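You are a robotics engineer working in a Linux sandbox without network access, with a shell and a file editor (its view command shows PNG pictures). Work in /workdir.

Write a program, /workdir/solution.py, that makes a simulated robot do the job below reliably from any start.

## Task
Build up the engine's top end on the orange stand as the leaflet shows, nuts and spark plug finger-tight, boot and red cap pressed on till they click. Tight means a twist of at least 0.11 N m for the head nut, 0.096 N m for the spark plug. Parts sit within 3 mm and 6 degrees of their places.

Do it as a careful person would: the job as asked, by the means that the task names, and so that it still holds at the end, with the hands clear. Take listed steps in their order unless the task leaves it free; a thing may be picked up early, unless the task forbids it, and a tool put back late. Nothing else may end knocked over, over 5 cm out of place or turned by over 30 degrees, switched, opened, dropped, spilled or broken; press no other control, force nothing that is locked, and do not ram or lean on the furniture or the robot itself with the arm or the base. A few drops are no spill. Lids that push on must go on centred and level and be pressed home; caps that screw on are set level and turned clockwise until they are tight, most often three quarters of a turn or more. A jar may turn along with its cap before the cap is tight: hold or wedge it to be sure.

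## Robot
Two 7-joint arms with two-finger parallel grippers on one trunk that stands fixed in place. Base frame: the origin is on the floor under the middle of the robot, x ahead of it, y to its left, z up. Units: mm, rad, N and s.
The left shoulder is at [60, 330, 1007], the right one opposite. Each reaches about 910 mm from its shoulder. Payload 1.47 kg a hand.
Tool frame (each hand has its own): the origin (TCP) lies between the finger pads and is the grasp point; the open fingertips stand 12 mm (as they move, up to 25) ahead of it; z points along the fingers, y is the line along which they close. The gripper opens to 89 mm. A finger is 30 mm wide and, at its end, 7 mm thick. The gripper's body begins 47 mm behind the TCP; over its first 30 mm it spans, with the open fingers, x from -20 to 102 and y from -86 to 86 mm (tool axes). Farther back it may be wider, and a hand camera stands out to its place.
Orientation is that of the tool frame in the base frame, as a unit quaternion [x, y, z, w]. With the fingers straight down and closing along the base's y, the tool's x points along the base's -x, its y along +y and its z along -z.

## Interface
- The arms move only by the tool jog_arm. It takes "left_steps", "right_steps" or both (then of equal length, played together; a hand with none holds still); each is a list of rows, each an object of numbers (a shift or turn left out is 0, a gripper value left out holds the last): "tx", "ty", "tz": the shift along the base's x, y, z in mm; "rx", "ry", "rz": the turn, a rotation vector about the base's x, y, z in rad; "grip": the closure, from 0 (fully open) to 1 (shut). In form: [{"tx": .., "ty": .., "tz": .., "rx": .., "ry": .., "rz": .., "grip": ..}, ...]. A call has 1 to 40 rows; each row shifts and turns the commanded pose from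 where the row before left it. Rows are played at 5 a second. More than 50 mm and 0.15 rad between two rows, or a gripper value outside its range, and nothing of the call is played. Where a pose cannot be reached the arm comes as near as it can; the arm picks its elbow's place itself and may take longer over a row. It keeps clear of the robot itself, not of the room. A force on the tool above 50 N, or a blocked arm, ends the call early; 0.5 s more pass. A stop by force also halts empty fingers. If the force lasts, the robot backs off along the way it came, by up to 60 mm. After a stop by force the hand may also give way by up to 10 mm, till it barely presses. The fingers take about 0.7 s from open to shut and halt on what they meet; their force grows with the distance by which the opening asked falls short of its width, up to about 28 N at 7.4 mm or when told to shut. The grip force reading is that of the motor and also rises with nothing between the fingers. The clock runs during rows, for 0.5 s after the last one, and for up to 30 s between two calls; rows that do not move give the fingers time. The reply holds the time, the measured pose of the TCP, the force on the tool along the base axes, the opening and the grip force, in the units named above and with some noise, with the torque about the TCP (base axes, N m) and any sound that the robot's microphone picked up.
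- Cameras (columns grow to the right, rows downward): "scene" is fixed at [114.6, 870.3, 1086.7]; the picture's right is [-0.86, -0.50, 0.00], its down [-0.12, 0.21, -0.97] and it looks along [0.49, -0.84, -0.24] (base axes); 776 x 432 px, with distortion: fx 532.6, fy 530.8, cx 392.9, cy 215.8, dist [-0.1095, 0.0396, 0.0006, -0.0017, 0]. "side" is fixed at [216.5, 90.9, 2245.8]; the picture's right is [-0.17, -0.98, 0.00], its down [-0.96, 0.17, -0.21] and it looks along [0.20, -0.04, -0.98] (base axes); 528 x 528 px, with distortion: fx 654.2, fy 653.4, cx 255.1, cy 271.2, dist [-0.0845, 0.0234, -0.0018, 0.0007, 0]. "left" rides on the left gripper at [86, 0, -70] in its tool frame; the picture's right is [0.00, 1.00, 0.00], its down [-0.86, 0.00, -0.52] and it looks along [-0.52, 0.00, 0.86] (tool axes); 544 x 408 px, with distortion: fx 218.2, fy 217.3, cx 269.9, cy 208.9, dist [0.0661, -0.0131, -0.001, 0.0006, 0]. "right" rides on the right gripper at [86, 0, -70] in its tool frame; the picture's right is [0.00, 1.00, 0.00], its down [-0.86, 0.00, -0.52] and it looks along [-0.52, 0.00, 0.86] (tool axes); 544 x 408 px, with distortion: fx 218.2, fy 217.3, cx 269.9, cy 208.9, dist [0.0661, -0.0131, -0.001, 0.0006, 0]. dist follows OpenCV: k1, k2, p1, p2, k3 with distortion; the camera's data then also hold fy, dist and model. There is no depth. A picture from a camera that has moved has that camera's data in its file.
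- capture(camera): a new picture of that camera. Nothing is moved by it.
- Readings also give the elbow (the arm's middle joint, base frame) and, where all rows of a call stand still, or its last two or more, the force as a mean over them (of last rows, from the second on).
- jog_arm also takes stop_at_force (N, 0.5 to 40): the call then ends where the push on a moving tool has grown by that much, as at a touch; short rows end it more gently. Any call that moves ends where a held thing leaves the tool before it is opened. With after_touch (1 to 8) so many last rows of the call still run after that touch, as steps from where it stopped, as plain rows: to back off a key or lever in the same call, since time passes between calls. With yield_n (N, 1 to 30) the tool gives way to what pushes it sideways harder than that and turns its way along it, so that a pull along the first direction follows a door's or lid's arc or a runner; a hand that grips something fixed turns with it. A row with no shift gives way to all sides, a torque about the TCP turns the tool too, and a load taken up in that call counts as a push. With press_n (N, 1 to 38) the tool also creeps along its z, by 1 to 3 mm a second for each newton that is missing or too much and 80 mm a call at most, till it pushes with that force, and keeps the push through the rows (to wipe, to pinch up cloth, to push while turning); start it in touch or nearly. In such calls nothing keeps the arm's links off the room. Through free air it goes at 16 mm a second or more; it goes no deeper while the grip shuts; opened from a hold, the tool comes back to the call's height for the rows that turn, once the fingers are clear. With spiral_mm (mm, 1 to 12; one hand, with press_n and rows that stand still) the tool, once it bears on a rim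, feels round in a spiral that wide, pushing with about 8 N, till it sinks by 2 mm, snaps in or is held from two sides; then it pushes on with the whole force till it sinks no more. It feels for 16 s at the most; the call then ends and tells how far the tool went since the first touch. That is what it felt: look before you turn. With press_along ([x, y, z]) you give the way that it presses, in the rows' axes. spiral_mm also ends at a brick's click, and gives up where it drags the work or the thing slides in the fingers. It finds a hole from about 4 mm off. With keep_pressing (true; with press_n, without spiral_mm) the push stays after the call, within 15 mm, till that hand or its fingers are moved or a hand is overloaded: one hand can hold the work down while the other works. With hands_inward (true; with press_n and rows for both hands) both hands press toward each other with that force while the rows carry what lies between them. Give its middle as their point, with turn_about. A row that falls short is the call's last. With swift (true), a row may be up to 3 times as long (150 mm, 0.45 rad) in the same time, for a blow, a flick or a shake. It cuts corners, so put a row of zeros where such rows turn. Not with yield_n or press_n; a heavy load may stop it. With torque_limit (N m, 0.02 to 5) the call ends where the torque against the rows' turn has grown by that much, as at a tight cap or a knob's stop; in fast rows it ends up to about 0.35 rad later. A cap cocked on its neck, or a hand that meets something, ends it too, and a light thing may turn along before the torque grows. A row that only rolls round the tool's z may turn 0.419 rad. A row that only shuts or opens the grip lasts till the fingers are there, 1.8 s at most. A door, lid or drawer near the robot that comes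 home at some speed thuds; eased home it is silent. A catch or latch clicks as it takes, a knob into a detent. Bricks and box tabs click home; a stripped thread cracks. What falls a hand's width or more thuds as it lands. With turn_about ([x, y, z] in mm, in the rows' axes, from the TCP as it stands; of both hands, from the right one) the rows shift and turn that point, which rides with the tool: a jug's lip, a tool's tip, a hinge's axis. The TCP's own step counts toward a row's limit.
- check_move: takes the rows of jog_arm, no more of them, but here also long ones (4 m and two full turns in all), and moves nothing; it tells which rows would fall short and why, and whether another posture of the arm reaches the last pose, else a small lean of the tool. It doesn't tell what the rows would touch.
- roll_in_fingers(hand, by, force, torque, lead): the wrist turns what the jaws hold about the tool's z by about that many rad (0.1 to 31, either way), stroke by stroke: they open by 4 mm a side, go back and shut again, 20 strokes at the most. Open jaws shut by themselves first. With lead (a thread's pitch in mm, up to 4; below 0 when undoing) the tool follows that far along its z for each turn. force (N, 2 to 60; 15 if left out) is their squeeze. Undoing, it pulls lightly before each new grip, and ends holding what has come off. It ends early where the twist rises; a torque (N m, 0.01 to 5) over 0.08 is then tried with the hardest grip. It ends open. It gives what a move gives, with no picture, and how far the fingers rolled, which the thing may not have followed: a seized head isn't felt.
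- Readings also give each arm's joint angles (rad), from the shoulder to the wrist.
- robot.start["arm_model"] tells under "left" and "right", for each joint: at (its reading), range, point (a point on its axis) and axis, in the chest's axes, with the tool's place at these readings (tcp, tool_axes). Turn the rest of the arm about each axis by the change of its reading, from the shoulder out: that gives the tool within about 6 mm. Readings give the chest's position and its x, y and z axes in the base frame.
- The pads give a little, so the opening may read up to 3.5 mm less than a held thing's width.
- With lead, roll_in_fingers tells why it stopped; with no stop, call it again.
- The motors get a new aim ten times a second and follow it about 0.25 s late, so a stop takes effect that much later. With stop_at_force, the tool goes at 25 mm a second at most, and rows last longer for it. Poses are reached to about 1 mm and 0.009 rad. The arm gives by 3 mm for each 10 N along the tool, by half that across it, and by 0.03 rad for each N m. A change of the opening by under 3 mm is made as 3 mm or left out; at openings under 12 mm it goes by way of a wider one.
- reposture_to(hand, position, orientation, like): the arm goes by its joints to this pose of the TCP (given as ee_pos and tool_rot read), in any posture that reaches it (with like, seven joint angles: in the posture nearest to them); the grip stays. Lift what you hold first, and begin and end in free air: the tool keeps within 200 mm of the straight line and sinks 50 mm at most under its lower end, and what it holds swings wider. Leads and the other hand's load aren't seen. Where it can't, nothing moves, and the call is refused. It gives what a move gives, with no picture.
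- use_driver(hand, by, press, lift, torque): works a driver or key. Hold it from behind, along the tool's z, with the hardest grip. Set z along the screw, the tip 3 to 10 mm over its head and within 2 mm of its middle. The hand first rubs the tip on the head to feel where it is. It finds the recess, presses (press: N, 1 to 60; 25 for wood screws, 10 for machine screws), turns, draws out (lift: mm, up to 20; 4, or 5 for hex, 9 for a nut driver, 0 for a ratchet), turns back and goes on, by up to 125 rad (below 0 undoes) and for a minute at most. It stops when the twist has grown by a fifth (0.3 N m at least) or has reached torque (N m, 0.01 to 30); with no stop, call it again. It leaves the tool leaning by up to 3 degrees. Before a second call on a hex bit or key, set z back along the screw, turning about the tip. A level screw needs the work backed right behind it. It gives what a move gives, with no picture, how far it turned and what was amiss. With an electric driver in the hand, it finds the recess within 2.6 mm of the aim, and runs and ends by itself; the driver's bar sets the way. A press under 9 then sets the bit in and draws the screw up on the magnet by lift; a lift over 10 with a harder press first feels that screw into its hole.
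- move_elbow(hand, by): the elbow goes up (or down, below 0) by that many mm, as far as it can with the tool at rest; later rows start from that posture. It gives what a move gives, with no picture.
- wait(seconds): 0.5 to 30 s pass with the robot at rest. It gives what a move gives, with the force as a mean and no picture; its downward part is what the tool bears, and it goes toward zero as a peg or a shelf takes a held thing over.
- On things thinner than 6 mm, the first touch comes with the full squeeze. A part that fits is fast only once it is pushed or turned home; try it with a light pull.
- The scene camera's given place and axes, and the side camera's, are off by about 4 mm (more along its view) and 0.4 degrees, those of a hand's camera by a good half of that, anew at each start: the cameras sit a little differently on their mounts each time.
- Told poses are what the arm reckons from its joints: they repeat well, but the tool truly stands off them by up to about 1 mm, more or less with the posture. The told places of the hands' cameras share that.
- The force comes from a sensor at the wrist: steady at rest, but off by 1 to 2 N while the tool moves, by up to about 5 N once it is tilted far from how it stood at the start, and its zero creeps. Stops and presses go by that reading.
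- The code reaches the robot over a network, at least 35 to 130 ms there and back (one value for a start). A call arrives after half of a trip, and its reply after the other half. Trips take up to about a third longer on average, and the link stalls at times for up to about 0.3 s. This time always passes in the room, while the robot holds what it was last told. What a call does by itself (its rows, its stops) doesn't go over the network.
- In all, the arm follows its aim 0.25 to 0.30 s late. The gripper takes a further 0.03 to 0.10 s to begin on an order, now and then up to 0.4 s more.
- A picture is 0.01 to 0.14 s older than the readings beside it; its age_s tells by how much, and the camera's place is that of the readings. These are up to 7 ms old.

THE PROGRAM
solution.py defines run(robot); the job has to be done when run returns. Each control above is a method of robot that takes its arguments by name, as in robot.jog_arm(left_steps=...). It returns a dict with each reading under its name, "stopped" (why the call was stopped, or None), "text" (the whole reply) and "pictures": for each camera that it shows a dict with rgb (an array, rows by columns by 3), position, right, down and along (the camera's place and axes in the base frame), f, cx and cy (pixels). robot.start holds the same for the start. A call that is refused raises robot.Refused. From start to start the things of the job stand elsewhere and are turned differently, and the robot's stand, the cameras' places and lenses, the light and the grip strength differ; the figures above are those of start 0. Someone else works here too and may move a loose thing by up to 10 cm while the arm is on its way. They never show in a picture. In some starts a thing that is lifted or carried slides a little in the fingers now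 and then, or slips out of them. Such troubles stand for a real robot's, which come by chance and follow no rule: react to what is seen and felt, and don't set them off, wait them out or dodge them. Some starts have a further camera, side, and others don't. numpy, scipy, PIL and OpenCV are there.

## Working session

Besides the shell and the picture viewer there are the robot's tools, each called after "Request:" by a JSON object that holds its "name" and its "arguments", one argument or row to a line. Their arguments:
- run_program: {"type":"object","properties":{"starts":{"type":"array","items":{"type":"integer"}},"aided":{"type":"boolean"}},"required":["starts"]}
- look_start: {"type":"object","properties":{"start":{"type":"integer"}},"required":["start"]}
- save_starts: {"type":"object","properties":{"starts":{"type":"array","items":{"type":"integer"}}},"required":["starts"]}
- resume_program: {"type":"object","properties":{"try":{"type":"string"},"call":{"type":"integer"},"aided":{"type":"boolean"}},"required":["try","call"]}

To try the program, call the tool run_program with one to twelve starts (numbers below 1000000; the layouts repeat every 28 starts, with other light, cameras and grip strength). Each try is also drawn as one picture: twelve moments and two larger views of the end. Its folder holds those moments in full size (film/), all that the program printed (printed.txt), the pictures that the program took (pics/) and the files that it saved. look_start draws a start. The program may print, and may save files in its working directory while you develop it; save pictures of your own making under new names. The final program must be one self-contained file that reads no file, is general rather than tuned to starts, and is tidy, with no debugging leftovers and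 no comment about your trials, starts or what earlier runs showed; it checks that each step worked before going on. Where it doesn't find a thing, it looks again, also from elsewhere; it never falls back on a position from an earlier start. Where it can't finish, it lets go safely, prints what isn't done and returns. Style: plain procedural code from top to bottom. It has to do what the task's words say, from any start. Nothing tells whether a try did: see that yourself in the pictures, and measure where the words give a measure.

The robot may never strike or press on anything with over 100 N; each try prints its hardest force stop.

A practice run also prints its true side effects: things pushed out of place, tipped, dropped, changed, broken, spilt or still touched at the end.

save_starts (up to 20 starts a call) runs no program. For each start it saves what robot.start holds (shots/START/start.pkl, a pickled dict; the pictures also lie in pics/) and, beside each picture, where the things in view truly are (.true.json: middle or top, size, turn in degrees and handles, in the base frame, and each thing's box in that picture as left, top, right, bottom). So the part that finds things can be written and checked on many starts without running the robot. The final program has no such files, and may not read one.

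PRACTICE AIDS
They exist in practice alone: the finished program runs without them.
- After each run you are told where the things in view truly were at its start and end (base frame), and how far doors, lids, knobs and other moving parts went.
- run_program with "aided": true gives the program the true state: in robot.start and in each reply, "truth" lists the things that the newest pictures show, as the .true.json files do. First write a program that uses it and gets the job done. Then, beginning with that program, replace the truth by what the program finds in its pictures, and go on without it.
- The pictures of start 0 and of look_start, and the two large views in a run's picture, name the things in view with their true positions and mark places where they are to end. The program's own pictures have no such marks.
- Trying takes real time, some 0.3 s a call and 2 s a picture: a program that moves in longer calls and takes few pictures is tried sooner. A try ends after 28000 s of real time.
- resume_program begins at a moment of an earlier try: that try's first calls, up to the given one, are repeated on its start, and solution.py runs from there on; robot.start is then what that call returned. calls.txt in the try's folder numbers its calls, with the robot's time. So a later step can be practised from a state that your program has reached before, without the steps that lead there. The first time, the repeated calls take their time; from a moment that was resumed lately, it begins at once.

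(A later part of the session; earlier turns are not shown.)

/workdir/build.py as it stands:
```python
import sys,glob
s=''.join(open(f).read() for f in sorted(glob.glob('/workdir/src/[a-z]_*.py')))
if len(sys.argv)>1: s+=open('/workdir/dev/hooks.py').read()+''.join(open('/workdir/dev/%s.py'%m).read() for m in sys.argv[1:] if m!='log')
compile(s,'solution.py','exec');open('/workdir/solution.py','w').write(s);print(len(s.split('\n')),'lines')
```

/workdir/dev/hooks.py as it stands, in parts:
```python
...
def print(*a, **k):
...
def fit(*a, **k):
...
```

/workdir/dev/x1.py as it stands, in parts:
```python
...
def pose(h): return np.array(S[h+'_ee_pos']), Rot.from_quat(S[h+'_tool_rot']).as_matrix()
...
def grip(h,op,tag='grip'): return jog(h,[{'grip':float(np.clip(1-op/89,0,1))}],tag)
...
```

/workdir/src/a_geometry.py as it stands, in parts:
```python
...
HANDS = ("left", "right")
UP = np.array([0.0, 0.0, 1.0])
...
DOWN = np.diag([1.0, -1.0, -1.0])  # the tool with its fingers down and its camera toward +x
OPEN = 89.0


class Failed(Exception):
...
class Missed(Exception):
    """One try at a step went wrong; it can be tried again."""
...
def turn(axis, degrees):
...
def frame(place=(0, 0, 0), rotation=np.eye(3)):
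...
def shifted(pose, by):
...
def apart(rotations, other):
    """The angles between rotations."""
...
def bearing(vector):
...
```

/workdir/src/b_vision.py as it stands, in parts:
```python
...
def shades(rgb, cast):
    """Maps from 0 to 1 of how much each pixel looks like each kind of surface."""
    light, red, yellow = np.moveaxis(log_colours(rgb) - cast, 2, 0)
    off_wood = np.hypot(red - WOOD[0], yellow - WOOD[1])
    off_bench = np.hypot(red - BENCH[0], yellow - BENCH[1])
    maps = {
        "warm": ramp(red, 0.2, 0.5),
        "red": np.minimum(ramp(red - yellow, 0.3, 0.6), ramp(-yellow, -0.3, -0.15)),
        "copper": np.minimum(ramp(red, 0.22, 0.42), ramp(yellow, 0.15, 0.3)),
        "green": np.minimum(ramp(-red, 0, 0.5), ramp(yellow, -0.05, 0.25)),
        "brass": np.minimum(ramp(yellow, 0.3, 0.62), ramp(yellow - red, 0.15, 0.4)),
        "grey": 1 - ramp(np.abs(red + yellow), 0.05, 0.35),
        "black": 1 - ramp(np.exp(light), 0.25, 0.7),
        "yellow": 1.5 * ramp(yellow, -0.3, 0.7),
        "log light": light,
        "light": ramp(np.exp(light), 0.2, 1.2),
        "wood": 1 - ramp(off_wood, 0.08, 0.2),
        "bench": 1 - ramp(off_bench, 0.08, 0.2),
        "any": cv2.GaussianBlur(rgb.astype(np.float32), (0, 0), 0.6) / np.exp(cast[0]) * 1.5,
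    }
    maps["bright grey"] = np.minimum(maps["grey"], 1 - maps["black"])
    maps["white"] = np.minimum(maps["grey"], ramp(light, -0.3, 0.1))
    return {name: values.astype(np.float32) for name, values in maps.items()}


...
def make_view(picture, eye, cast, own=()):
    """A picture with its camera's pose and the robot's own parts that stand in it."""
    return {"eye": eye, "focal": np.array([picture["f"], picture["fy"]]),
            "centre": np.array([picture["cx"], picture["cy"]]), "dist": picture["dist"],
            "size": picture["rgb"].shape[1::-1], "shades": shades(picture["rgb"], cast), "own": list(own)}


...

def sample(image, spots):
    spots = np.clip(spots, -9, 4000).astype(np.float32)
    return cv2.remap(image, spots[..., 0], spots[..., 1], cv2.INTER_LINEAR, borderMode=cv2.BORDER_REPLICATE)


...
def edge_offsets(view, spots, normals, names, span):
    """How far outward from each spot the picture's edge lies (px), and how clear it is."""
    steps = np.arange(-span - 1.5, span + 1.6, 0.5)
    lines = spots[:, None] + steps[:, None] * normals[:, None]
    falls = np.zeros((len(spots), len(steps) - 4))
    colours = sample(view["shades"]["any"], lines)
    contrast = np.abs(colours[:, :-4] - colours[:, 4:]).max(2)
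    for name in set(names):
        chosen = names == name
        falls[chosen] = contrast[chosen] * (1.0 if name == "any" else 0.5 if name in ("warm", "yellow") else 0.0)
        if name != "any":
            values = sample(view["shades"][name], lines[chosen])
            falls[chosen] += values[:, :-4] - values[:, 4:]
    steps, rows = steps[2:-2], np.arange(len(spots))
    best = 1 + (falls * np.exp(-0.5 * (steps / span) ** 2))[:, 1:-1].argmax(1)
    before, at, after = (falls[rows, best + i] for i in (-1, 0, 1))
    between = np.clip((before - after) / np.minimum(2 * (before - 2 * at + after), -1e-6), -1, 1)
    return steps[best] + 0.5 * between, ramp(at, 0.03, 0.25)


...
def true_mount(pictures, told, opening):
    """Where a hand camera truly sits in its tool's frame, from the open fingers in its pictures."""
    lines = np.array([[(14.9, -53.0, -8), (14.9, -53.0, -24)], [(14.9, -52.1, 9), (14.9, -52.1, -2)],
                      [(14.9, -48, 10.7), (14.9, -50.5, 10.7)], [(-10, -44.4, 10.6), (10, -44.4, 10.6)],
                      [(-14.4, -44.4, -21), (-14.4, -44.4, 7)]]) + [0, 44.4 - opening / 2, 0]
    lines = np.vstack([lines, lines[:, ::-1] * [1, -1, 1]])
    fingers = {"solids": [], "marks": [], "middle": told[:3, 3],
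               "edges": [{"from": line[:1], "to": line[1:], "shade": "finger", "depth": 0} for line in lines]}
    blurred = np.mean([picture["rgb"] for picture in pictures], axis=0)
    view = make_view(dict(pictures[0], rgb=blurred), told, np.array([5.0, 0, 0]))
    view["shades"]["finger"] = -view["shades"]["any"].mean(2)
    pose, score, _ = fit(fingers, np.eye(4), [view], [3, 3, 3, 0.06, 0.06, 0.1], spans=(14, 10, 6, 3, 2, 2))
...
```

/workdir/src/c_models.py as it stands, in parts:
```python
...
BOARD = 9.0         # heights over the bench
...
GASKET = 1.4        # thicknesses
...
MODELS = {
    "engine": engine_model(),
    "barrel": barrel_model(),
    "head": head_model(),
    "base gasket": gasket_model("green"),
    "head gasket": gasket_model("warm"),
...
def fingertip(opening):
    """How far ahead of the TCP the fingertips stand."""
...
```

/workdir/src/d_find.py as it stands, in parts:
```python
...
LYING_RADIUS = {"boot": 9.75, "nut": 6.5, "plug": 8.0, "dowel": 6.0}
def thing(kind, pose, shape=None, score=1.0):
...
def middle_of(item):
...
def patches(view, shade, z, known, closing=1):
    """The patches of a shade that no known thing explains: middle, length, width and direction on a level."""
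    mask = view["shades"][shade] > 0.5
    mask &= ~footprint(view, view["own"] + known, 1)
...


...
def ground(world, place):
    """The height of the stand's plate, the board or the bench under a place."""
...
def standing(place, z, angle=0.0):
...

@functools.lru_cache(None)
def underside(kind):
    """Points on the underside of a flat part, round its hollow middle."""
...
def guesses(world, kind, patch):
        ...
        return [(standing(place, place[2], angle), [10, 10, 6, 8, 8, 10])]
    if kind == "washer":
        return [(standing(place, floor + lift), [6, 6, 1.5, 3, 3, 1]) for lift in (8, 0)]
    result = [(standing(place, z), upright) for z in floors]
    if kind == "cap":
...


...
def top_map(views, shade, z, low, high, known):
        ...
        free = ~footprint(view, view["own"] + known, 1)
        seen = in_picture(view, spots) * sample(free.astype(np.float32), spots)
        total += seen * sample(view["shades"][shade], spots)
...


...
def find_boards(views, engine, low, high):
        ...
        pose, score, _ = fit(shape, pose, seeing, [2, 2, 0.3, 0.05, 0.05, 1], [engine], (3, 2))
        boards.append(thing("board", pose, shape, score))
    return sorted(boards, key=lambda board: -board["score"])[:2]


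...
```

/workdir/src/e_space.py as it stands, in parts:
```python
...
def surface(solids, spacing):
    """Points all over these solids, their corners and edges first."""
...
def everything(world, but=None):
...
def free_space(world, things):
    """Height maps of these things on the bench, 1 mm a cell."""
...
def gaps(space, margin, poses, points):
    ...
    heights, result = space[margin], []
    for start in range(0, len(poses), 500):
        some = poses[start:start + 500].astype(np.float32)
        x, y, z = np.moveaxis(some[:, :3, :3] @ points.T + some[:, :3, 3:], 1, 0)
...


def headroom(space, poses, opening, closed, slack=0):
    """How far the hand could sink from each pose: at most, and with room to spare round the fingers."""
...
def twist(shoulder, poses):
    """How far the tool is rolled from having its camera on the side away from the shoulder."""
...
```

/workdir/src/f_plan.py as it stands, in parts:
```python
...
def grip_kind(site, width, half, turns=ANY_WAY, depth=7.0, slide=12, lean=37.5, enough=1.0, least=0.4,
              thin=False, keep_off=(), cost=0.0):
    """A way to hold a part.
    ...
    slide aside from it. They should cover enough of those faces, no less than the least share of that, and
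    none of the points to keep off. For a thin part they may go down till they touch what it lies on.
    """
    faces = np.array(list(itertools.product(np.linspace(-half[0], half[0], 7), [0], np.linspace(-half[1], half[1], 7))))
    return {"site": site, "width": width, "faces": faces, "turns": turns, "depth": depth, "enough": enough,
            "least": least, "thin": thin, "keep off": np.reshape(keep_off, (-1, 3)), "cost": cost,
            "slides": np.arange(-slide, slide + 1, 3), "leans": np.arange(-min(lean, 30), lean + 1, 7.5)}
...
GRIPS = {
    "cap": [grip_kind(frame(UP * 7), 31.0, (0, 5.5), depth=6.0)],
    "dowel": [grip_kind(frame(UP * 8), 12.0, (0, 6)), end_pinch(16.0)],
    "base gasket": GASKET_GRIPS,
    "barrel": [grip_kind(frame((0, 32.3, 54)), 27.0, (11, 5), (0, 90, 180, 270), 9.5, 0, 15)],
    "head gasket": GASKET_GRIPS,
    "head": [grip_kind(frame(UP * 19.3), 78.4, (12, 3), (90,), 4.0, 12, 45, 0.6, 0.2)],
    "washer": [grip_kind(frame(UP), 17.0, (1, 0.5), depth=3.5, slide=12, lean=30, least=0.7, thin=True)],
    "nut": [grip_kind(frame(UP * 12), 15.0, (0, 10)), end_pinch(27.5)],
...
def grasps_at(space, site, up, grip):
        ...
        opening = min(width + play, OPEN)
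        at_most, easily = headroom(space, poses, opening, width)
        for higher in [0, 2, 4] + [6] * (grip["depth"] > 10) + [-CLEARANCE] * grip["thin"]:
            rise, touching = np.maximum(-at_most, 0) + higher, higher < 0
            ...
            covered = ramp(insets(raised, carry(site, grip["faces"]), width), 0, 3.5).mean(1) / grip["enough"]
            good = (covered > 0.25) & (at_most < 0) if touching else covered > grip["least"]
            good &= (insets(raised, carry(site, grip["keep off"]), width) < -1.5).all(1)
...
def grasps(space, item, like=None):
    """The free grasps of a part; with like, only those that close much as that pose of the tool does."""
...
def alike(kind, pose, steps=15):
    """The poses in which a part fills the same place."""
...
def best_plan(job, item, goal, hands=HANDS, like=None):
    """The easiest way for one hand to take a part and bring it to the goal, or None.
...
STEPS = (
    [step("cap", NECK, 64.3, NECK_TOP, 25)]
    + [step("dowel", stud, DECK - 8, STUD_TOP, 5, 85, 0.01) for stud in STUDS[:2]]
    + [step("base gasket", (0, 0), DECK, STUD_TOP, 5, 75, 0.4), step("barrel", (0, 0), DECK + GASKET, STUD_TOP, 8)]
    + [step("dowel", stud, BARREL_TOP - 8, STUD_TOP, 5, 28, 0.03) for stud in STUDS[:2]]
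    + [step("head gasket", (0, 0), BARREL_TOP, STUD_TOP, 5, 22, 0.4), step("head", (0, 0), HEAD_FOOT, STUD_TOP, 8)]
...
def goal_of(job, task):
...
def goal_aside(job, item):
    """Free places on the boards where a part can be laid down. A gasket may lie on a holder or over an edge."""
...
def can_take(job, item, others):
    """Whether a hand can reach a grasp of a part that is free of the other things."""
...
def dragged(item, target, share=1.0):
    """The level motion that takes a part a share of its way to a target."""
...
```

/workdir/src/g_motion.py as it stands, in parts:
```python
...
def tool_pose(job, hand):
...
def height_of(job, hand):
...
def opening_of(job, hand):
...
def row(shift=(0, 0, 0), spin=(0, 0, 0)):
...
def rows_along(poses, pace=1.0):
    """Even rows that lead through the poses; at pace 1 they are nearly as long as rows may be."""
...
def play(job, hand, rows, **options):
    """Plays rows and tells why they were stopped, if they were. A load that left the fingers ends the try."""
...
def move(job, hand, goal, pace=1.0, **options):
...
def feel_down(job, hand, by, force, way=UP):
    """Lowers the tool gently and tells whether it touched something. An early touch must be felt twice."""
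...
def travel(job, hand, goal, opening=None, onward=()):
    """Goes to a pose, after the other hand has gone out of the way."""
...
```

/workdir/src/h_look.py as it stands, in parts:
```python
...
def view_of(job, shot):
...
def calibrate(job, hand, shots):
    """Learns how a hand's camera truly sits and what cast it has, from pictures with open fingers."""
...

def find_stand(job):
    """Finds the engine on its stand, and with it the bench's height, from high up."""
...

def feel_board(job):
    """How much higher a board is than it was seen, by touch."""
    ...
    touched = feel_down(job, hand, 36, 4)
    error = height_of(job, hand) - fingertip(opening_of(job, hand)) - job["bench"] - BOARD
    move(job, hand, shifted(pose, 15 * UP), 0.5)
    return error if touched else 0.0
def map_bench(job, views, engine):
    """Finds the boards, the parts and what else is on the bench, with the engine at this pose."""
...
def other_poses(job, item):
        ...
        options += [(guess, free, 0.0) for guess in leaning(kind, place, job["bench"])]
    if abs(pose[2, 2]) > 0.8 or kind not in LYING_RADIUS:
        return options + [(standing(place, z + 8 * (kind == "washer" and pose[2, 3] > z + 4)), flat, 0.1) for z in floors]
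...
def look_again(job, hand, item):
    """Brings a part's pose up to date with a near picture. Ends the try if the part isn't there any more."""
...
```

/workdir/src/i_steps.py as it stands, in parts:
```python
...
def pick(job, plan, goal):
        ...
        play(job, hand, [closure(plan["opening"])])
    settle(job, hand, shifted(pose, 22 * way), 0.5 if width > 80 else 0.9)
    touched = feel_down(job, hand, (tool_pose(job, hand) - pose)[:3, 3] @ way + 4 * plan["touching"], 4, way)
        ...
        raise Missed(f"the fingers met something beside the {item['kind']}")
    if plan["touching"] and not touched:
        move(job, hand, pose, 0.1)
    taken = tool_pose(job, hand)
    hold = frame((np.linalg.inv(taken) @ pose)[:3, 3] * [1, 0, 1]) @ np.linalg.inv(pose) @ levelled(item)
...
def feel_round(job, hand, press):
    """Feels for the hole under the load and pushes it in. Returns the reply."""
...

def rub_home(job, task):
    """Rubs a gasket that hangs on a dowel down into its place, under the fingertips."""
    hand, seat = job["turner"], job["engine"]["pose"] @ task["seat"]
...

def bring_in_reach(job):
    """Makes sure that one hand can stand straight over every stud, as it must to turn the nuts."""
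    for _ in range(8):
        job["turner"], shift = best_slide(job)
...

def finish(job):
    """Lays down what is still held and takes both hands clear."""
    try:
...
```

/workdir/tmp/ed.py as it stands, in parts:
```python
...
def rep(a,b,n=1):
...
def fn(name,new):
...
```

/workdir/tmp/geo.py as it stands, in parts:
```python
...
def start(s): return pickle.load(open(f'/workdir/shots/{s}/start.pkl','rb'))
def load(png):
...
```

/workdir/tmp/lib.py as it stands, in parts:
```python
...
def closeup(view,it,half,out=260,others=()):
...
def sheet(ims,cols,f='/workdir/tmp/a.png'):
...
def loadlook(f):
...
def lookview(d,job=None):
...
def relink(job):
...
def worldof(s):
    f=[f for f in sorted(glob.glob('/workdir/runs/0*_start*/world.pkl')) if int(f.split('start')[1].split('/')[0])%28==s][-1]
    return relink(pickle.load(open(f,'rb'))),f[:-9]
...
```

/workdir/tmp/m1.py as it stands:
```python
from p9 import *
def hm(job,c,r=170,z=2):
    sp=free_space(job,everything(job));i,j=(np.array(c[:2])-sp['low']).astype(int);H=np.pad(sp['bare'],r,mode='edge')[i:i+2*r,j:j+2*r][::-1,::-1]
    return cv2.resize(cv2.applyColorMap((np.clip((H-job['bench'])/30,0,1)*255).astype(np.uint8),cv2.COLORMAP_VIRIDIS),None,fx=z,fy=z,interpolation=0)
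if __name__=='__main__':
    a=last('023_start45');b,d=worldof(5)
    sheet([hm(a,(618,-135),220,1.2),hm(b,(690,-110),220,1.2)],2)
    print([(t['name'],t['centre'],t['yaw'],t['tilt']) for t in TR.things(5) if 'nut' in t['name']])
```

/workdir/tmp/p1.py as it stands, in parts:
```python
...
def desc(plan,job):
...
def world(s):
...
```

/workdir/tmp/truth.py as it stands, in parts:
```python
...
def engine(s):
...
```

```bash
cd /workdir/runs; sed -n '/STEP 11/,/look 64/p' 027_start122/log.txt | tail -11| cut -c1-170; grep -h "board error" 027_*/log.txt 024_*/log.txt | tr '\n' ';'; echo; grep -h -B3 -A3 "can't be made out" 027_start115/log.txt | cut -c1-170; grep -c . 027_start115/log.txt; cd ../tmp; cat > p11.py <<'EOF'
from p9 import *
def at(run,lk): return relink(pickle.load(open('/workdir/runs/%s/look%03d.pkl'%(run,lk),'rb'))['job'])
if __name__=='__main__':
  for run,lk in (('027_start119',67),('027_start122',144),('027_start122',148)):
    job=at(run,lk)
    for it in job['parts']:
        if it['kind']=='washer':
            task=job['to do'][0];sp=free_space(job,everything(job,it));G=grasps(sp,it)
            print(middle_of(it),len(G),'touch',sum(g[3] for g in G),'mincost',min([g[4] for g in G],default=None),desc(best_plan(job,it,goal_of(job,task)),job))
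            g=goal_aside(job,it);print('  aside targets',len(g['targets']),desc(best_plan(job,it,g),job), can_take(job,it,everything(job,it)))
EOF
OMP_NUM_THREADS=1 python p11.py
```

```text
  .441 l j1 [ 650.  -104.2  806.5] ln30 tw36 F [-0.5, 0.1, -0.1] Mz -0.04 op 30.9 J [-1.   0.7  1.3] 
  .443 l j7 [ 650.2 -104.1  780.1] ln30 tw36 F [-0.4, 0.8, 0.0] Mz -0.09 op 30.9 J [-1.1  0.7  1.4] 
  .444 l j2 [ 649.6 -105.   784.4] ln30 tw36 F [0.0, 0.5, -0.2] Mz -0.07 op 30.9 J [-1.   0.7  1.4] 
  .445 l j1 [ 649.8 -105.6  784.9] ln30 tw36 F [-0.3, 0.4, -0.2] Mz -0.06 op 11.5 J [-1.   0.7  1.4] 
  .447 l j5 [ 649.6 -105.7  824.1] ln30 tw36 F [-0.3, 0.7, -0.4] Mz -0.08 op 30.9 J [-1.   0.7  1.3] 
## the fingers didn't get hold of the washer; trying again
  plan washer left c6.7 [ 653.4 -107.4  782.3] op31 w17
  plan washer right c6.7 [ 659.6 -227.2  783.9] op31 w17
  .451 l j18 [ 390.4  399.6 1027.6] ln0 tw-12 F [-0.4, 0.2, 0.0] Mz 0.0 op 30.9 J [ 0.1  1.3 -0.3] 
  .455 r j13 [ 659.6 -227.2  844.1] ln15 tw-55 F [-0.2, 0.6, -0.2] Mz -0.03 op 30.9 J [-0.1  0.7  1.1] 
   look 64 ['look_again']
  board error 0.7 739.8619483456212;  board error 0.4 740.0878248519292;  board error 0.5 740.0223019911866;  board error 0.0 741.1444638092278;  board error 0.6 739.0237302471647;  board error -0.9 741.0653609983167;  board error 1.0 740.2659604110962;  board error 1.1 740.2952933823007;  board error 1.1 739.3418864967264;  board error 0.1 740.1145976148763;  board error 0.8 740.1730490571088;  board error 2.1 739.0481086145036;  board error 0.2 740.0109393541012;  board error 1.2 739.1847819385861;  board error 0.5 740.0572422144504;  board error -0.2 740.9011212876843;  board error 0.8 739.4080904152041;  board error -0.4 740.6593182137748;  board error 1.0 739.2432914556998;  board error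 -0.2 740.6988970827399;
   look 63 ['look_again']
  again washer 0.95 [ 605.7 -201.1  759.1] az0.7 tilt0.0 d [-0.1 -0.2  0. ] 
  plan washer right c5.0 [ 596.7 -201.2  780.6] op31 w17
## the washer can't be made out; trying again
  plan washer right c4.7 [ 596.7 -201.2  780.6] op31 w17
  plan washer right c4.8 [ 599.1 -255.3  780. ] op31 w17
  .437 r j5 [ 596.8 -201.8  840.6] ln0 tw-13 F [0.7, 0.4, 0.0] Mz 0.0 op 30.5 J [-0.2  0.9  0.3] 
896
[ 611.18 -175.82  751.35] 0 touch 0 mincost None NONE
  aside targets 72 NONE False
[ 603.26 -107.61  750.95] 0 touch 0 mincost None NONE
  aside targets 72 NONE False
[ 566.97 -152.76  750.94] 0 touch 0 mincost None NONE
  aside targets 72 NONE False
```

```bash
cd /workdir/tmp; cat > p12.py <<'EOF'
from p11 import *
from m1 import hm
ims=[]
for run,lk in (('027_start119',67),('027_start122',144),('027_start122',148)):
    job=at(run,lk);it=[i for i in job['parts'] if i['kind']=='washer'][0]
    sp=free_space(job,everything(job,it));m=middle_of(it);i,j=(m[:2]-sp['low']).astype(int)
    print(m,job['bench'],sp['bare'][i,j],sp['tight'][i-20:i+21,j-20:j+21].max(),[(b['pose'][2,3],b['pose'][2,:2]) for b in job['boards']])
    p=frame(m+UP*(fingertip(17)-3.5),DOWN)[None];print(headroom(sp,p,31,17),headroom(sp,p,24,17))
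    ims.append(hm(job,m,80,2))
sheet(ims,3)
EOF
OMP_NUM_THREADS=1 python p12.py
```

```text
[ 611.18 -175.82  751.35] 741.3482985089888 751.00006 762.9968 [(np.float64(740.9353559427748), array([-0., -0.])), (np.float64(741.9913341486182), array([-0., -0.]))]
[array([-16.34], dtype=float32), array([-16.34], dtype=float32)] [array([-12.34], dtype=float32), array([-16.34], dtype=float32)]
[ 603.26 -107.61  750.95] 740.947372852849 750.18933 755.2167 [(np.float64(740.6697497354335), array([-0., -0.])), (np.float64(741.0441883324007), array([-0.,  0.]))]
[array([-4.], dtype=float32), array([-8.97], dtype=float32)] [array([-3.99], dtype=float32), array([-8.97], dtype=float32)]
[ 566.97 -152.76  750.94] 740.947372852849 750.1442 761.47577 [(np.float64(740.6697497354335), array([-0., -0.])), (np.float64(741.0441883324007), array([-0.,  0.]))]
[array([-14.03], dtype=float32), array([-14.77], dtype=float32)] [array([-14.03], dtype=float32), array([-14.77], dtype=float32)]
```

```bash
cd /workdir/tmp; cat v.py; OMP_NUM_THREADS=1 python v.py 027_start122 h25 63 70 71 72 83 84 85 86 97 98 99 100
```

```text
from lib import *
# v.py RUN [half=30] looks... : close-ups (raw / overlay) of what each look was for
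def focus(d):
    job=d['job'];why=d['why'][-1];hand=d['shot']['hand'];tool=d['shot']['own'][0]['pose']
    if why=='look_again': it=d['item'];return dict(it,model=MODELS[it['kind']]),[]
    if job['load']: return dict(job['load'],pose=tool@job['load']['pose']),[]
    t=job['to do'][0];return thing(t['kind'],job['engine']['pose']@t['seat']),[job['engine']]
if __name__=='__main__':
    run='/workdir/runs/'+sys.argv[1];A=[];B=[];half=30
    for a in sys.argv[2:]:
        if a[0]=='h': half=int(a[1:]);continue
        if '_' in a: run='/workdir/runs/'+a;continue
        d=loadlook(run+'/look%03d.pkl'%int(a));v=lookview(d);it,oth=focus(d)
        b=closeup(v,it,half,240,oth);r=int(half*218/np.linalg.norm(middle_of(it)-v['eye'][:3,3]))
        A.append(cv2.resize(draw(v,[],240/(2*r+1),(pixels(v,middle_of(it)[None])[0],r)),(240,240)));cv2.putText(A[-1],a,(3,14),0,.5,(0,255,255));B.append(b)
    n=min(len(A),6);ims=[]
    for i in range(0,len(A),n):
        pad=[A[0]*0]*(n-len(A[i:i+n]));ims+=A[i:i+n]+pad+B[i:i+n]+pad
    sheet(ims,n)
```

View /workdir/tmp/a.png

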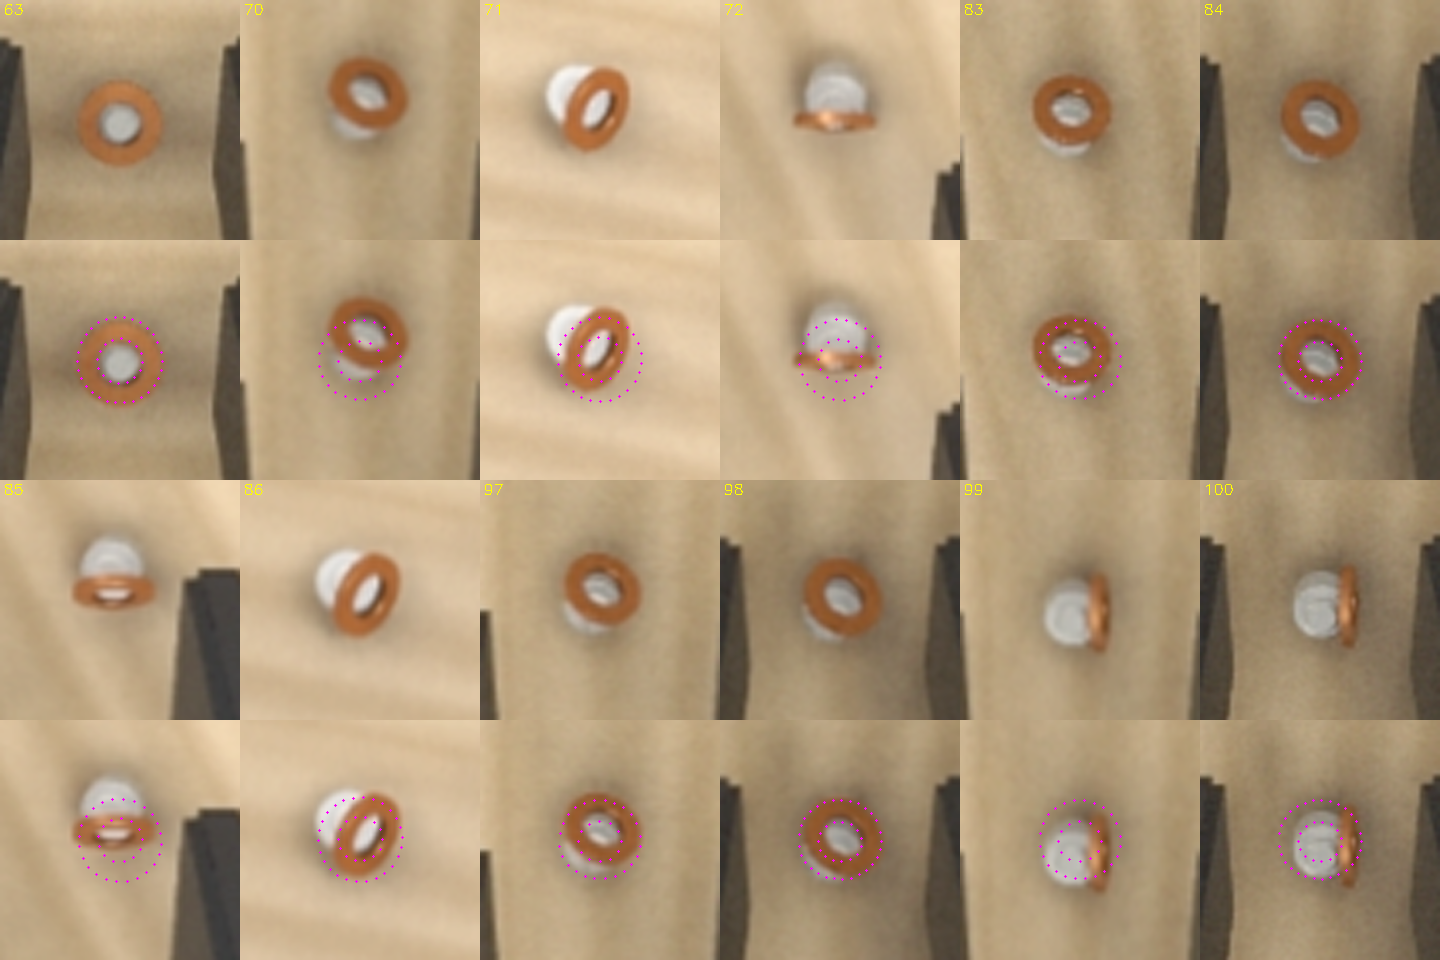

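```bash
cd /workdir/tmp; cp -r ../src src_027; cat > e20.py <<'EOF'
from ed import *
# memory
rep('''    """Maps from 0 to 1 of how much each pixel looks like each kind of surface."""''','''    """Maps of how much each pixel looks like each kind of surface, in hundredths."""''')
rep('''        "log light": light,''','''        "log light": light + 2,''')
rep('''    return {name: values.astype(np.float32) for name, values in maps.items()}''',
    '''    return {name: np.clip(100 * values + 0.5, 0, 255).astype(np.uint8) for name, values in maps.items()}''')
rep('''def sample(image, spots):
    spots = np.clip(spots, -9, 4000).astype(np.float32)
    return cv2.remap(image, spots[..., 0], spots[..., 1], cv2.INTER_LINEAR, borderMode=cv2.BORDER_REPLICATE)''',
'''def sample(hundredths, spots):
    x, y = np.moveaxis(np.clip(spots, -9, 4000).astype(np.float32), -1, 0)
    return cv2.remap(hundredths, x, y, cv2.INTER_LINEAR, borderMode=cv2.BORDER_REPLICATE) / np.float32(100)''')
rep('''    view["shades"]["finger"] = -view["shades"]["any"].mean(2)''','''    view["shades"]["finger"] = 255 - view["shades"]["any"].mean(2)''')
rep('''    mask = view["shades"][shade] > 0.5''','''    mask = view["shades"][shade] > 50''')
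rep('''sample(free.astype(np.float32), spots)''','''sample(free * np.uint8(100), spots)''')
rep('''    for start in range(0, len(poses), 500):
        some = poses[start:start + 500].astype(np.float32)''','''    for start in range(0, len(poses), 50):
        some = poses[start:start + 50].astype(np.float32)''')
# boards level, bench bias
rep('''        boards.append(thing("board", pose, shape, score))''','''        boards.append(thing("board", standing(pose[:3, 3], bench, bearing(pose[:3, 0])), shape, score))''')
rep('''    error = height_of(job, hand) - fingertip(opening_of(job, hand)) - job["bench"] - BOARD
''','''    error = height_of(job, hand) - fingertip(opening_of(job, hand)) - GIVE - job["bench"] - BOARD
''')
rep('''def feel_board(job):''','''def feel_board(job):''')
rep('''OPEN = 89.0
''','''OPEN = 89.0
GIVE = 0.5  # how far the hand draws back after a touch
''')
# thin grips
rep('''              thin=False, keep_off=(), cost=0.0):''','''              thin=False, keep_off=(), overhang=0.0, cost=0.0):''')
rep('''For a thin part they may go down till they touch what it lies on.
    """''','''For a thin part they may go down till they touch what it lies on. The part is
    wider than its holder by overhang.
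    """''')
rep('''"least": least, "thin": thin, "keep off": np.reshape(keep_off, (-1, 3)), "cost": cost,''','''"least": least, "thin": thin, "keep off": np.reshape(keep_off, (-1, 3)), "overhang": overhang, "cost": cost,''')
rep('''headroom(space, poses, opening, width)
        for higher''','''headroom(space, poses, opening, width + grip["overhang"])
        for higher''')
rep('''depth=3.5, slide=12, lean=30, least=0.7, thin=True)''','''depth=3.5, lean=30, least=0.7, thin=True, overhang=4.0)''')
rep('''(covered > 0.25) & (at_most < 0)''','''(covered > 0.22) & (at_most < 0)''')
# precise picks
fn('settle','''
def settle(job, hand, goal, within=0.5, weights=(1, 1, 0.3)):
    """Goes straight to a near pose and corrects until it is there."""
    for _ in range(4):
        now = tool_pose(job, hand)
        if np.linalg.norm((goal - now)[:3, 3] * weights) < within and apart(goal[:3, :3], now[:3, :3]) < 0.8:
            return
        move(job, hand, goal, 0.5)
    if np.linalg.norm((goal - tool_pose(job, hand))[:3, 3]) > 3:
        raise Missed("the arm fell short of its pose")
''')
rep('''    settle(job, hand, shifted(pose, 22 * way), 0.5 if width > 80 else 0.9)''','''    thin = GRIPS[item["kind"]][0]["thin"]
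    settle(job, hand, shifted(pose, 22 * way), 0.5 if thin else 0.9)''')
rep('''    if plan["touching"] and not touched:
        move(job, hand, pose, 0.1)
''','''    if thin and not touched:
        settle(job, hand, pose, 0.6, (1, 1, 1))
''')
# washers on edge
rep('''@functools.lru_cache(None)
def underside''','''def on_edge(place, floor):
    """The poses of a washer that leans on something."""
    return [frame(np.r_[place[:2], floor + 7], turn("z", angle) @ turn("y", 55)) for angle in range(0, 360, 60)]


@functools.lru_cache(None)
def underside''')
rep('''        return [(standing(place, floor + lift), [6, 6, 1.5, 3, 3, 1]) for lift in (8, 0)]
''','''        steep = [(pose, [6, 6, 1.5, 25, 25, 25]) for pose in on_edge(place, floor) if patch["length"] > 1.3 * patch["width"]]
        return [(standing(place, floor + lift), [6, 6, 1.5, 3, 3, 1]) for lift in (8, 0)] + steep
''')
rep('''    if abs(pose[2, 2]) > 0.8 or kind not in LYING_RADIUS:''','''    if kind == "washer":
        options += [(guess, [4, 4, 1.5, 25, 25, 25], -0.05) for guess in on_edge(place, ground(job, place))]
    if abs(pose[2, 2]) > 0.8 or kind not in LYING_RADIUS:''')
# far studs first
rep('''        bring_in_reach(job)
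        while''','''        bring_in_reach(job)
        order_washers(job)
        while''')
rep('''def finish(job):
    """Lays''','''def order_washers(job):
    """Lets the studs that are farthest from the washers have the first choice among them."""
    places = [middle_of(item) for item in job["parts"] if item["kind"] == "washer"]
    steps = [index for index, task in enumerate(job["to do"]) if task["kind"] == "washer"]
    job["to do"][steps[0]:steps[-1] + 1] = sorted(
        (job["to do"][index] for index in steps),
        key=lambda task: -sum(np.linalg.norm((job["engine"]["pose"] @ task["seat"])[:3, 3] - place) for place in places))


def finish(job):
    """Lays''')
fn('rub_home','''
def rub_home(job, task, pose):
    """Rubs a gasket that hangs on a dowel from its pose down into its place, under the fingertips."""
    hand, seat = job["turner"], job["engine"]["pose"] @ task["seat"]
    poses = alike(task["kind"], seat) @ frame(UP * (task["entry"] + fingertip(76) + 10), DOWN)
    over = poses[np.abs(twist(job["shoulders"][hand], poses)).argmin()]
    travel(job, hand, over, 76)
    settle(job, hand, over)
    feel_down(job, hand, task["entry"] + 10, 4)
    way = [dragged(thing(task["kind"], pose), seat, share) @ tool_pose(job, hand) for share in (0, 1)]
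    play(job, hand, [row()] * 3 + rows_along(way, 0.05) + [row()] * 3, press_n=5, press_along=[0, 0, -1])
    for _ in range(2):
        if height_of(job, hand) > seat[2, 3] + GASKET + fingertip(76) + 2:
            feel_round(job, hand, task["press"])
    move(job, hand, over, 0.4)
''')
rep('''            rub_home(job, task)
''','''            rub_home(job, task, engine["pose"] @ found["pose"])
''')
EOF
python e20.py; cat > p13.py <<'EOF'
from p11 import *
import tracemalloc
run='/workdir/runs/027_start122/'
ims=[];views=[]
for lk in (70,71,72,83,84,85,86,97,98,99,100,126):
    d=loadlook(run+'look%03d.pkl'%lk);job=relink(d['job']);v=lookview(d);it=dict(d['item'],model=MODELS['washer'],views=[])
    if lk==70: item=it
    if lk in (83,97,126): item=it
    look=lambda job,hand:v
    import lib;lib.look=look
    job['parts']=[p for p in job['parts'] if p['kind']!='washer']+[item];t0=time.time()
    try: look_again(job,'left',item)
    except Missed as e: print(e)
    print(lk,'%.2f'%item['score'],middle_of(item),item['pose'][:3,2],'%.1fs'%(time.time()-t0),desc(best_plan(job,item,goal_aside(job,item)),job));ims.append(closeup(v,item,25,200))
sheet(ims,6)
EOF
OMP_NUM_THREADS=1 python p13.py
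```

```text
70 0.83 [ 651.56 -110.27  757.26] [-0.34 -0.76  0.55] 0.0s r c4.1 ln0/56 tw-133/7
71 0.36 [ 651.54 -109.92  758.95] [0. 0. 1.] 0.1s r c2.1 ln0/0 tw40/-67
72 0.64 [ 651.66 -109.02  754.71] [-0.33 -0.78  0.53] 0.1s r c4.3 ln0/58 tw-132/7
83 0.94 [ 651.63 -110.8   758.19] [0.17 0.2  0.96] 0.0s r c3.1 ln4/15 tw42/7
84 0.87 [ 651.83 -109.95  756.94] [0.26 0.15 0.95] 0.0s r c4.8 ln-16/2 tw26/98
85 0.85 [ 651.15 -108.08  754.3 ] [-0.33 -0.78  0.53] 0.1s r c4.3 ln0/58 tw-132/7
86 0.77 [ 652.38 -107.54  753.6 ] [-0.32 -0.77  0.55] 0.1s r c5.8 ln0/57 tw-132/7
97 0.84 [ 651.76 -110.34  757.28] [-0.33 -0.75  0.57] 0.0s r c4.1 ln0/55 tw-133/7
98 0.83 [ 651.77 -110.3   757.39] [-0.34 -0.75  0.56] 0.1s r c4.1 ln0/56 tw-133/7
99 0.72 [ 648.31 -107.41  757.41] [ 0.99 -0.03  0.1 ] 0.1s NONE
100 0.66 [ 648.1  -107.72  757.21] [ 1.   -0.04  0.06] 0.1s NONE
126 0.84 [ 648.06 -118.49  750.95] [0. 0. 1.] 0.0s r c4.7 ln0/0 tw39/-67
```

View /workdir/tmp/a.png

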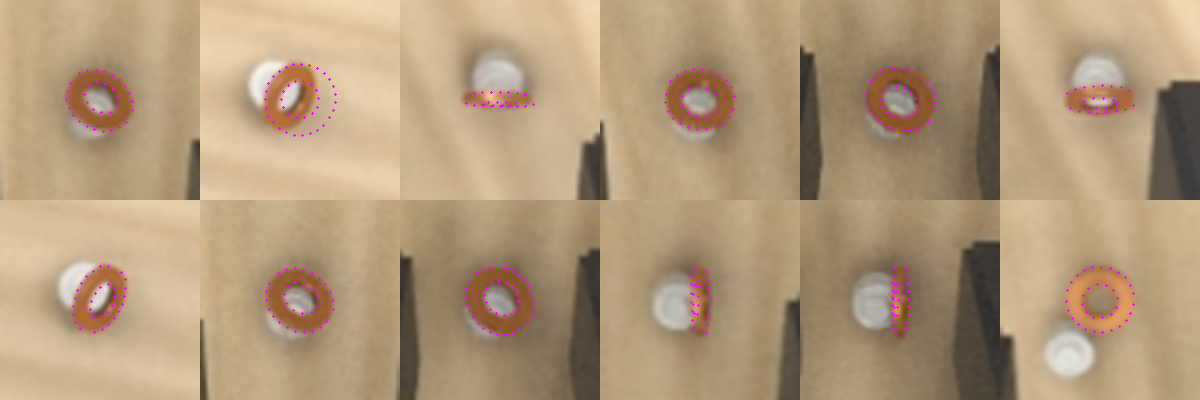

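```bash
cd /workdir/tmp; cat > s1.py <<'EOF'
from lib import *
import resource
def replay(run):
    D=[loadlook(f) for f in sorted(glob.glob(run+'/look0[01]*.pkl'))]
    W=pickle.load(open(run+'/world.pkl','rb'))
    ov=[d for d in D if d['why'][-1]=='find_stand'][-1];sw=[d for d in D if d['why'][-1]=='sweep'][:10]
    job=dict(W,parts=[],cameras={},mistakes=[]);job['to do']=list(STEPS);shots=[d['shot'] for d in sw]
    for h in HANDS: calibrate(job,h,[s for s in shots if s['hand']==h])
    dm=[np.abs(job['cameras'][h]['fix']-W['cameras'][h]['fix'])[:3,3].max() for h in HANDS]
    views=[view_of(job,s) for s in shots+[ov['shot']]]
    map_bench(job,views,fit(MODELS['engine'],W['engine']['pose'],views,[4,4,.01,.05,.05,3])[0])
    out=[]
    for it in job['parts']:
        o=min((p for p in W['parts'] if p['kind']==it['kind']),key=lambda p:np.linalg.norm(middle_of(p)-middle_of(it)))
        d=np.linalg.norm(middle_of(o)-middle_of(it));a=np.degrees(np.arccos(np.clip(o['pose'][:3,2]@it['pose'][:3,2],-1,1)))
        if d>2 or a>8: out.append('%s d%.1f a%.0f %.2f/%.2f'%(it['kind'],d,a,it['score'],o['score']))
    print(run[-8:],'mount %.2f %.2f'%tuple(dm),len(job['parts']),len(W['parts']),out,resource.getrusage(0).ru_maxrss//1024,'MB',flush=True)
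for r in sorted(glob.glob('/workdir/runs/027_*')): replay(r)
EOF
OMP_NUM_THREADS=1 python s1.py
```

```text
start112 mount 0.00 0.00 19 19 [] 248 MB
start113 mount 0.00 0.00 19 19 ['plug d2.9 a0 0.49/0.69'] 258 MB
start114 mount 0.00 0.00 19 19 [] 259 MB
start115 mount 0.00 0.00 19 19 [] 259 MB
start116 mount 0.01 0.01 19 19 [] 259 MB
start117 mount 0.00 0.00 19 19 [] 259 MB
start118 mount 0.00 0.00 19 19 ['nut d2.8 a173 0.87/0.87', 'plug d2.7 a3 0.45/0.62'] 259 MB
start119 mount 0.01 0.01 19 19 [] 259 MB
start120 mount 0.00 0.01 19 19 ['dowel d2.5 a1 0.34/0.33'] 259 MB
start121 mount 0.00 0.00 19 19 [] 259 MB
start122 mount 0.00 0.00 19 19 [] 259 MB
start123 mount 0.00 0.00 19 19 ['head d2.1 a0 0.73/0.73', 'base gasket d2.1 a0 0.81/0.81', 'head gasket d2.2 a0 0.70/0.70', 'cap d2.5 a0 0.91/0.91', 'nut d2.1 a0 0.93/0.93', 'nut d2.1 a1 0.92/0.92', 'nut d2.1 a0 0.84/0.83', 'nut d2.4 a179 0.84/0.93', 'plug d2.1 a1 0.49/0.67', 'washer d2.4 a0 0.91/0.91', 'dowel d208.7 a90 0.34/0.50'] 259 MB
```

```bash
cd /workdir/tmp; cat > e21.py <<'EOF'
from ed import *
rep('''        "log light": light + 2,''','''        "log light": light + 1.5,''')
rep('''        "any": cv2.GaussianBlur(rgb.astype(np.float32), (0, 0), 0.6) / np.exp(cast[0]) * 1.5,''','''        "any": cv2.GaussianBlur(rgb.astype(np.float32), (0, 0), 0.6) / 100,''')
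rep('''            "size": picture["rgb"].shape[1::-1], "shades": shades(picture["rgb"], cast), "own": list(own)}''',
'''            "size": picture["rgb"].shape[1::-1], "shades": shades(picture["rgb"], cast),
            "gain": 150 / np.exp(cast[0]), "own": list(own)}''')
rep('''    colours = sample(view["shades"]["any"], lines)''','''    colours = view["gain"] * sample(view["shades"]["any"], lines)''')
EOF
python e21.py; sed -i "s/    map_bench(job,views,fit/    err=[float(l.split()[2]) for l in open(run+'\/log.txt') if 'board error' in l][0];views=[in_frame(v,frame(-UP*err)) for v in views]\n    map_bench(job,views,fit/" s1.py; OMP_NUM_THREADS=1 python s1.py
```

```text
start112 mount 0.00 0.00 19 19 [] 260 MB
start113 mount 0.01 0.00 19 19 [] 260 MB
start114 mount 0.00 0.00 19 19 [] 260 MB
start115 mount 0.00 0.00 19 19 [] 263 MB
start116 mount 0.00 0.01 19 19 [] 263 MB
start117 mount 0.00 0.00 19 19 [] 271 MB
start118 mount 0.00 0.00 19 19 ['nut d2.6 a173 0.87/0.87'] 271 MB
start119 mount 0.01 0.01 19 19 [] 271 MB
start120 mount 0.00 0.00 19 19 ['nut d1.1 a152 0.70/0.74'] 271 MB
start121 mount 0.01 0.00 19 19 [] 271 MB
start122 mount 0.00 0.00 19 19 [] 271 MB
start123 mount 0.00 0.00 19 19 [] 271 MB
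```

```bash
cd /workdir/tmp; cat > mkres.py <<'EOF'
"""mkres RUN PKL 'python body' [RUN PKL body ...] -> dev/resume.py (states embedded); prints the call to resume from"""
import sys,pickle,base64,zlib
A=sys.argv[1:];out='\n_RES = {}\n'
for run,pk,body in zip(A[::3],A[1::3],A[2::3]):
    d=pickle.load(open('/workdir/runs/%s/%s.pkl'%(run,pk),'rb'));job=d.get('job',d);t=job['now']['time']
    C=[l.split() for l in open('/workdir/runs/%s/calls.txt'%run)];c=[l for l in C if float(l[1])<=t+0.01 and l[3]!='check_move'][-1]
    out+='_RES[%r] = (%r, %r)\n'%(float(c[1]),base64.b64encode(zlib.compress(pickle.dumps(job))).decode(),body);print(run,'call',c,t)
open('/workdir/dev/resume.py','w').write(out+'''
def run(robot):
    import base64, zlib
    state, body = _RES[min(_RES, key=lambda t: abs(t - robot.start['time']))]
    job = _pk.loads(zlib.decompress(base64.b64decode(state)))
    job['robot'] = robot; job['now'].update(robot.start)
    for k in job['parts']: k['model'] = MODELS[k['kind']]; k['views'] = []
    for b in job['boards']: b['pose'] = standing(b['pose'][:3, 3], job['bench'], bearing(b['pose'][:3, 0]))
    task = job['to do'][0]
    try: exec(body, globals(), dict(job=job, task=task))
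    except (Failed, Missed) as e: print('ended: %s' % e)
''')
EOF
python mkres.py 027_start123 look031 'check_seat(job, "left", task, task["seat"])' 027_start119 step12 'do_step(job, task)' 027_start122 step12 'do_step(job, task)'; cd ..; python build.py resume
```

```text
027_start123 call ['150', '255.7', 's', 'jog_arm'] 255.7
027_start119 call ['306', '535.8', 's', 'jog_arm'] 535.8
027_start122 call ['334', '480.5', 's', 'capture'] 480.5
2278 lines
```

Request:
{"name": "resume_program", "arguments": {
  "try": "027_start123",
  "call": 150,
  "aided": true
}}

```text
start 123: the program ran to its end; ended at 290 s after 11 calls; force stops 0; side effects: none; picture: runs/028_start123/film.png
truly, at the start (base frame, mm): crankcase middle [716.0, 75.0, 823.0], turned -97.0 degrees; base gasket middle [639.0, 421.0, 756.0], turned -174.0 degrees; cylinder barrel middle [695.0, 313.0, 779.0], turned -1.0 degrees; hollow dowel middle [494.0, 437.0, 757.0], turned -117.0 degrees; hollow dowel middle [632.0, 185.0, 748.0], turned -174.0 degrees; hollow dowel middle [688.0, 511.0, 746.0], turned 3.0 degrees; hollow dowel middle [753.0, 215.0, 757.0], turned 133.0 degrees; head gasket middle [757.0, -328.0, 751.0], turned 163.0 degrees; cylinder head middle [710.0, -122.0, 762.0], turned -144.0 degrees; copper washer middle [598.0, -82.0, 758.0], turned -89.0 degrees; copper washer middle [599.0, -142.0, 758.0], turned -89.0 degrees; copper washer middle [600.0, -202.0, 758.0], turned -89.0 degrees; copper washer middle [602.0, -262.0, 758.0], turned -89.0 degrees; head nut middle [556.0, 120.0, 746.0], turned -63.0 degrees; head nut middle [560.0, -150.0, 755.0], turned 87.0 degrees; head nut middle [515.0, -262.0, 755.0], turned -84.0 degrees
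truly, at the end (base frame, mm): crankcase middle [648.0, 94.0, 823.0], turned -96.0 degrees; base gasket middle [663.0, 92.0, 817.0], turned 174.0 degrees; cylinder barrel middle [695.0, 313.0, 779.0], turned -1.0 degrees; hollow dowel middle [698.0, 121.0, 816.0], turned -110.0 degrees; hollow dowel middle [632.0, 185.0, 748.0], turned -174.0 degrees; hollow dowel middle [688.0, 511.0, 746.0], turned 3.0 degrees; hollow dowel middle [628.0, 64.0, 816.0], turned 137.0 degrees; head gasket middle [757.0, -328.0, 751.0], turned 163.0 degrees; cylinder head middle [710.0, -122.0, 762.0], turned -144.0 degrees; copper washer middle [599.0, -142.0, 758.0], turned -89.0 degrees; copper washer middle [600.0, -202.0, 758.0], turned -89.0 degrees; copper washer middle [602.0, -262.0, 758.0], turned -89.0 degrees; head nut middle [541.0, 458.0, 755.0], turned 0.0 degrees; head nut middle [560.0, -150.0, 755.0], turned 87.0 degrees; head nut middle [515.0, -262.0, 755.0], turned -84.0 degrees; head nut middle [643.0, -284.0, 755.0], turned 136.0 degrees
```

Request:
{"name": "resume_program", "arguments": {
  "try": "027_start119",
  "call": 306,
  "aided": true
}}

```text
start 119: the program ran to its end; ended at 993 s after 362 calls; force stops 0; side effects: none; picture: runs/029_start119/film.png
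truly, at the start (base frame, mm): crankcase middle [663.0, 127.0, 823.0], turned -88.0 degrees; base gasket middle [715.0, 467.0, 758.0], turned -90.0 degrees; cylinder barrel middle [712.0, 316.0, 779.0], turned -90.0 degrees; hollow dowel middle [544.0, 495.0, 757.0], turned 115.0 degrees; hollow dowel middle [603.0, 249.0, 757.0], turned -179.0 degrees; hollow dowel middle [482.0, 448.0, 748.0], turned -153.0 degrees; hollow dowel middle [612.0, 437.0, 757.0], turned 130.0 degrees; head gasket middle [720.0, -233.0, 758.0], turned -102.0 degrees; cylinder head middle [710.0, -48.0, 762.0], turned 81.0 degrees; copper washer middle [605.0, -32.0, 758.0], turned -90.0 degrees; copper washer middle [605.0, -92.0, 758.0], turned -90.0 degrees; copper washer middle [605.0, -152.0, 758.0], turned -90.0 degrees; copper washer middle [605.0, -212.0, 758.0], turned -90.0 degrees; head nut middle [539.0, 32.0, 746.0], turned 118.0 degrees; head nut middle [500.0, -84.0, 755.0], turned 110.0 degrees; head nut middle [800.0, -232.0, 751.0], turned 70.0 degrees
truly, at the end (base frame, mm): crankcase middle [663.0, 127.0, 823.0], turned -88.0 degrees; base gasket middle [678.0, 128.0, 817.0], turned -88.0 degrees; cylinder barrel middle [678.0, 121.0, 847.0], turned -87.0 degrees; hollow dowel middle [647.0, 94.0, 816.0], turned 166.0 degrees; hollow dowel middle [647.0, 94.0, 877.0], turned 83.0 degrees; hollow dowel middle [708.0, 161.0, 877.0], turned 117.0 degrees; hollow dowel middle [708.0, 161.0, 816.0], turned 132.0 degrees; head gasket middle [678.0, 127.0, 878.0], turned -88.0 degrees; cylinder head middle [678.0, 128.0, 892.0], turned 92.0 degrees; copper washer middle [709.0, 160.0, 894.0], turned 90.0 degrees; copper washer middle [648.0, 94.0, 894.0], turned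 162.0 degrees; copper washer middle [645.0, 158.0, 894.0], turned 79.0 degrees; copper washer middle [712.0, 97.0, 894.0], turned -102.0 degrees; head nut middle [539.0, 32.0, 746.0], turned 118.0 degrees; head nut middle [500.0, -84.0, 755.0], turned 110.0 degrees; head nut middle [801.0, -232.0, 751.0], turned 69.0 degrees
the washer slipped out of the fingers; trying again
the washer slipped out of the fingers; trying again
the washer isn't where it was seen; trying again
the fingers didn't get hold of the washer; trying again
the fingers didn't get hold of the washer; trying again
the fingers didn't get hold of the washer; trying again
the washer slipped out of the fingers; trying again
```

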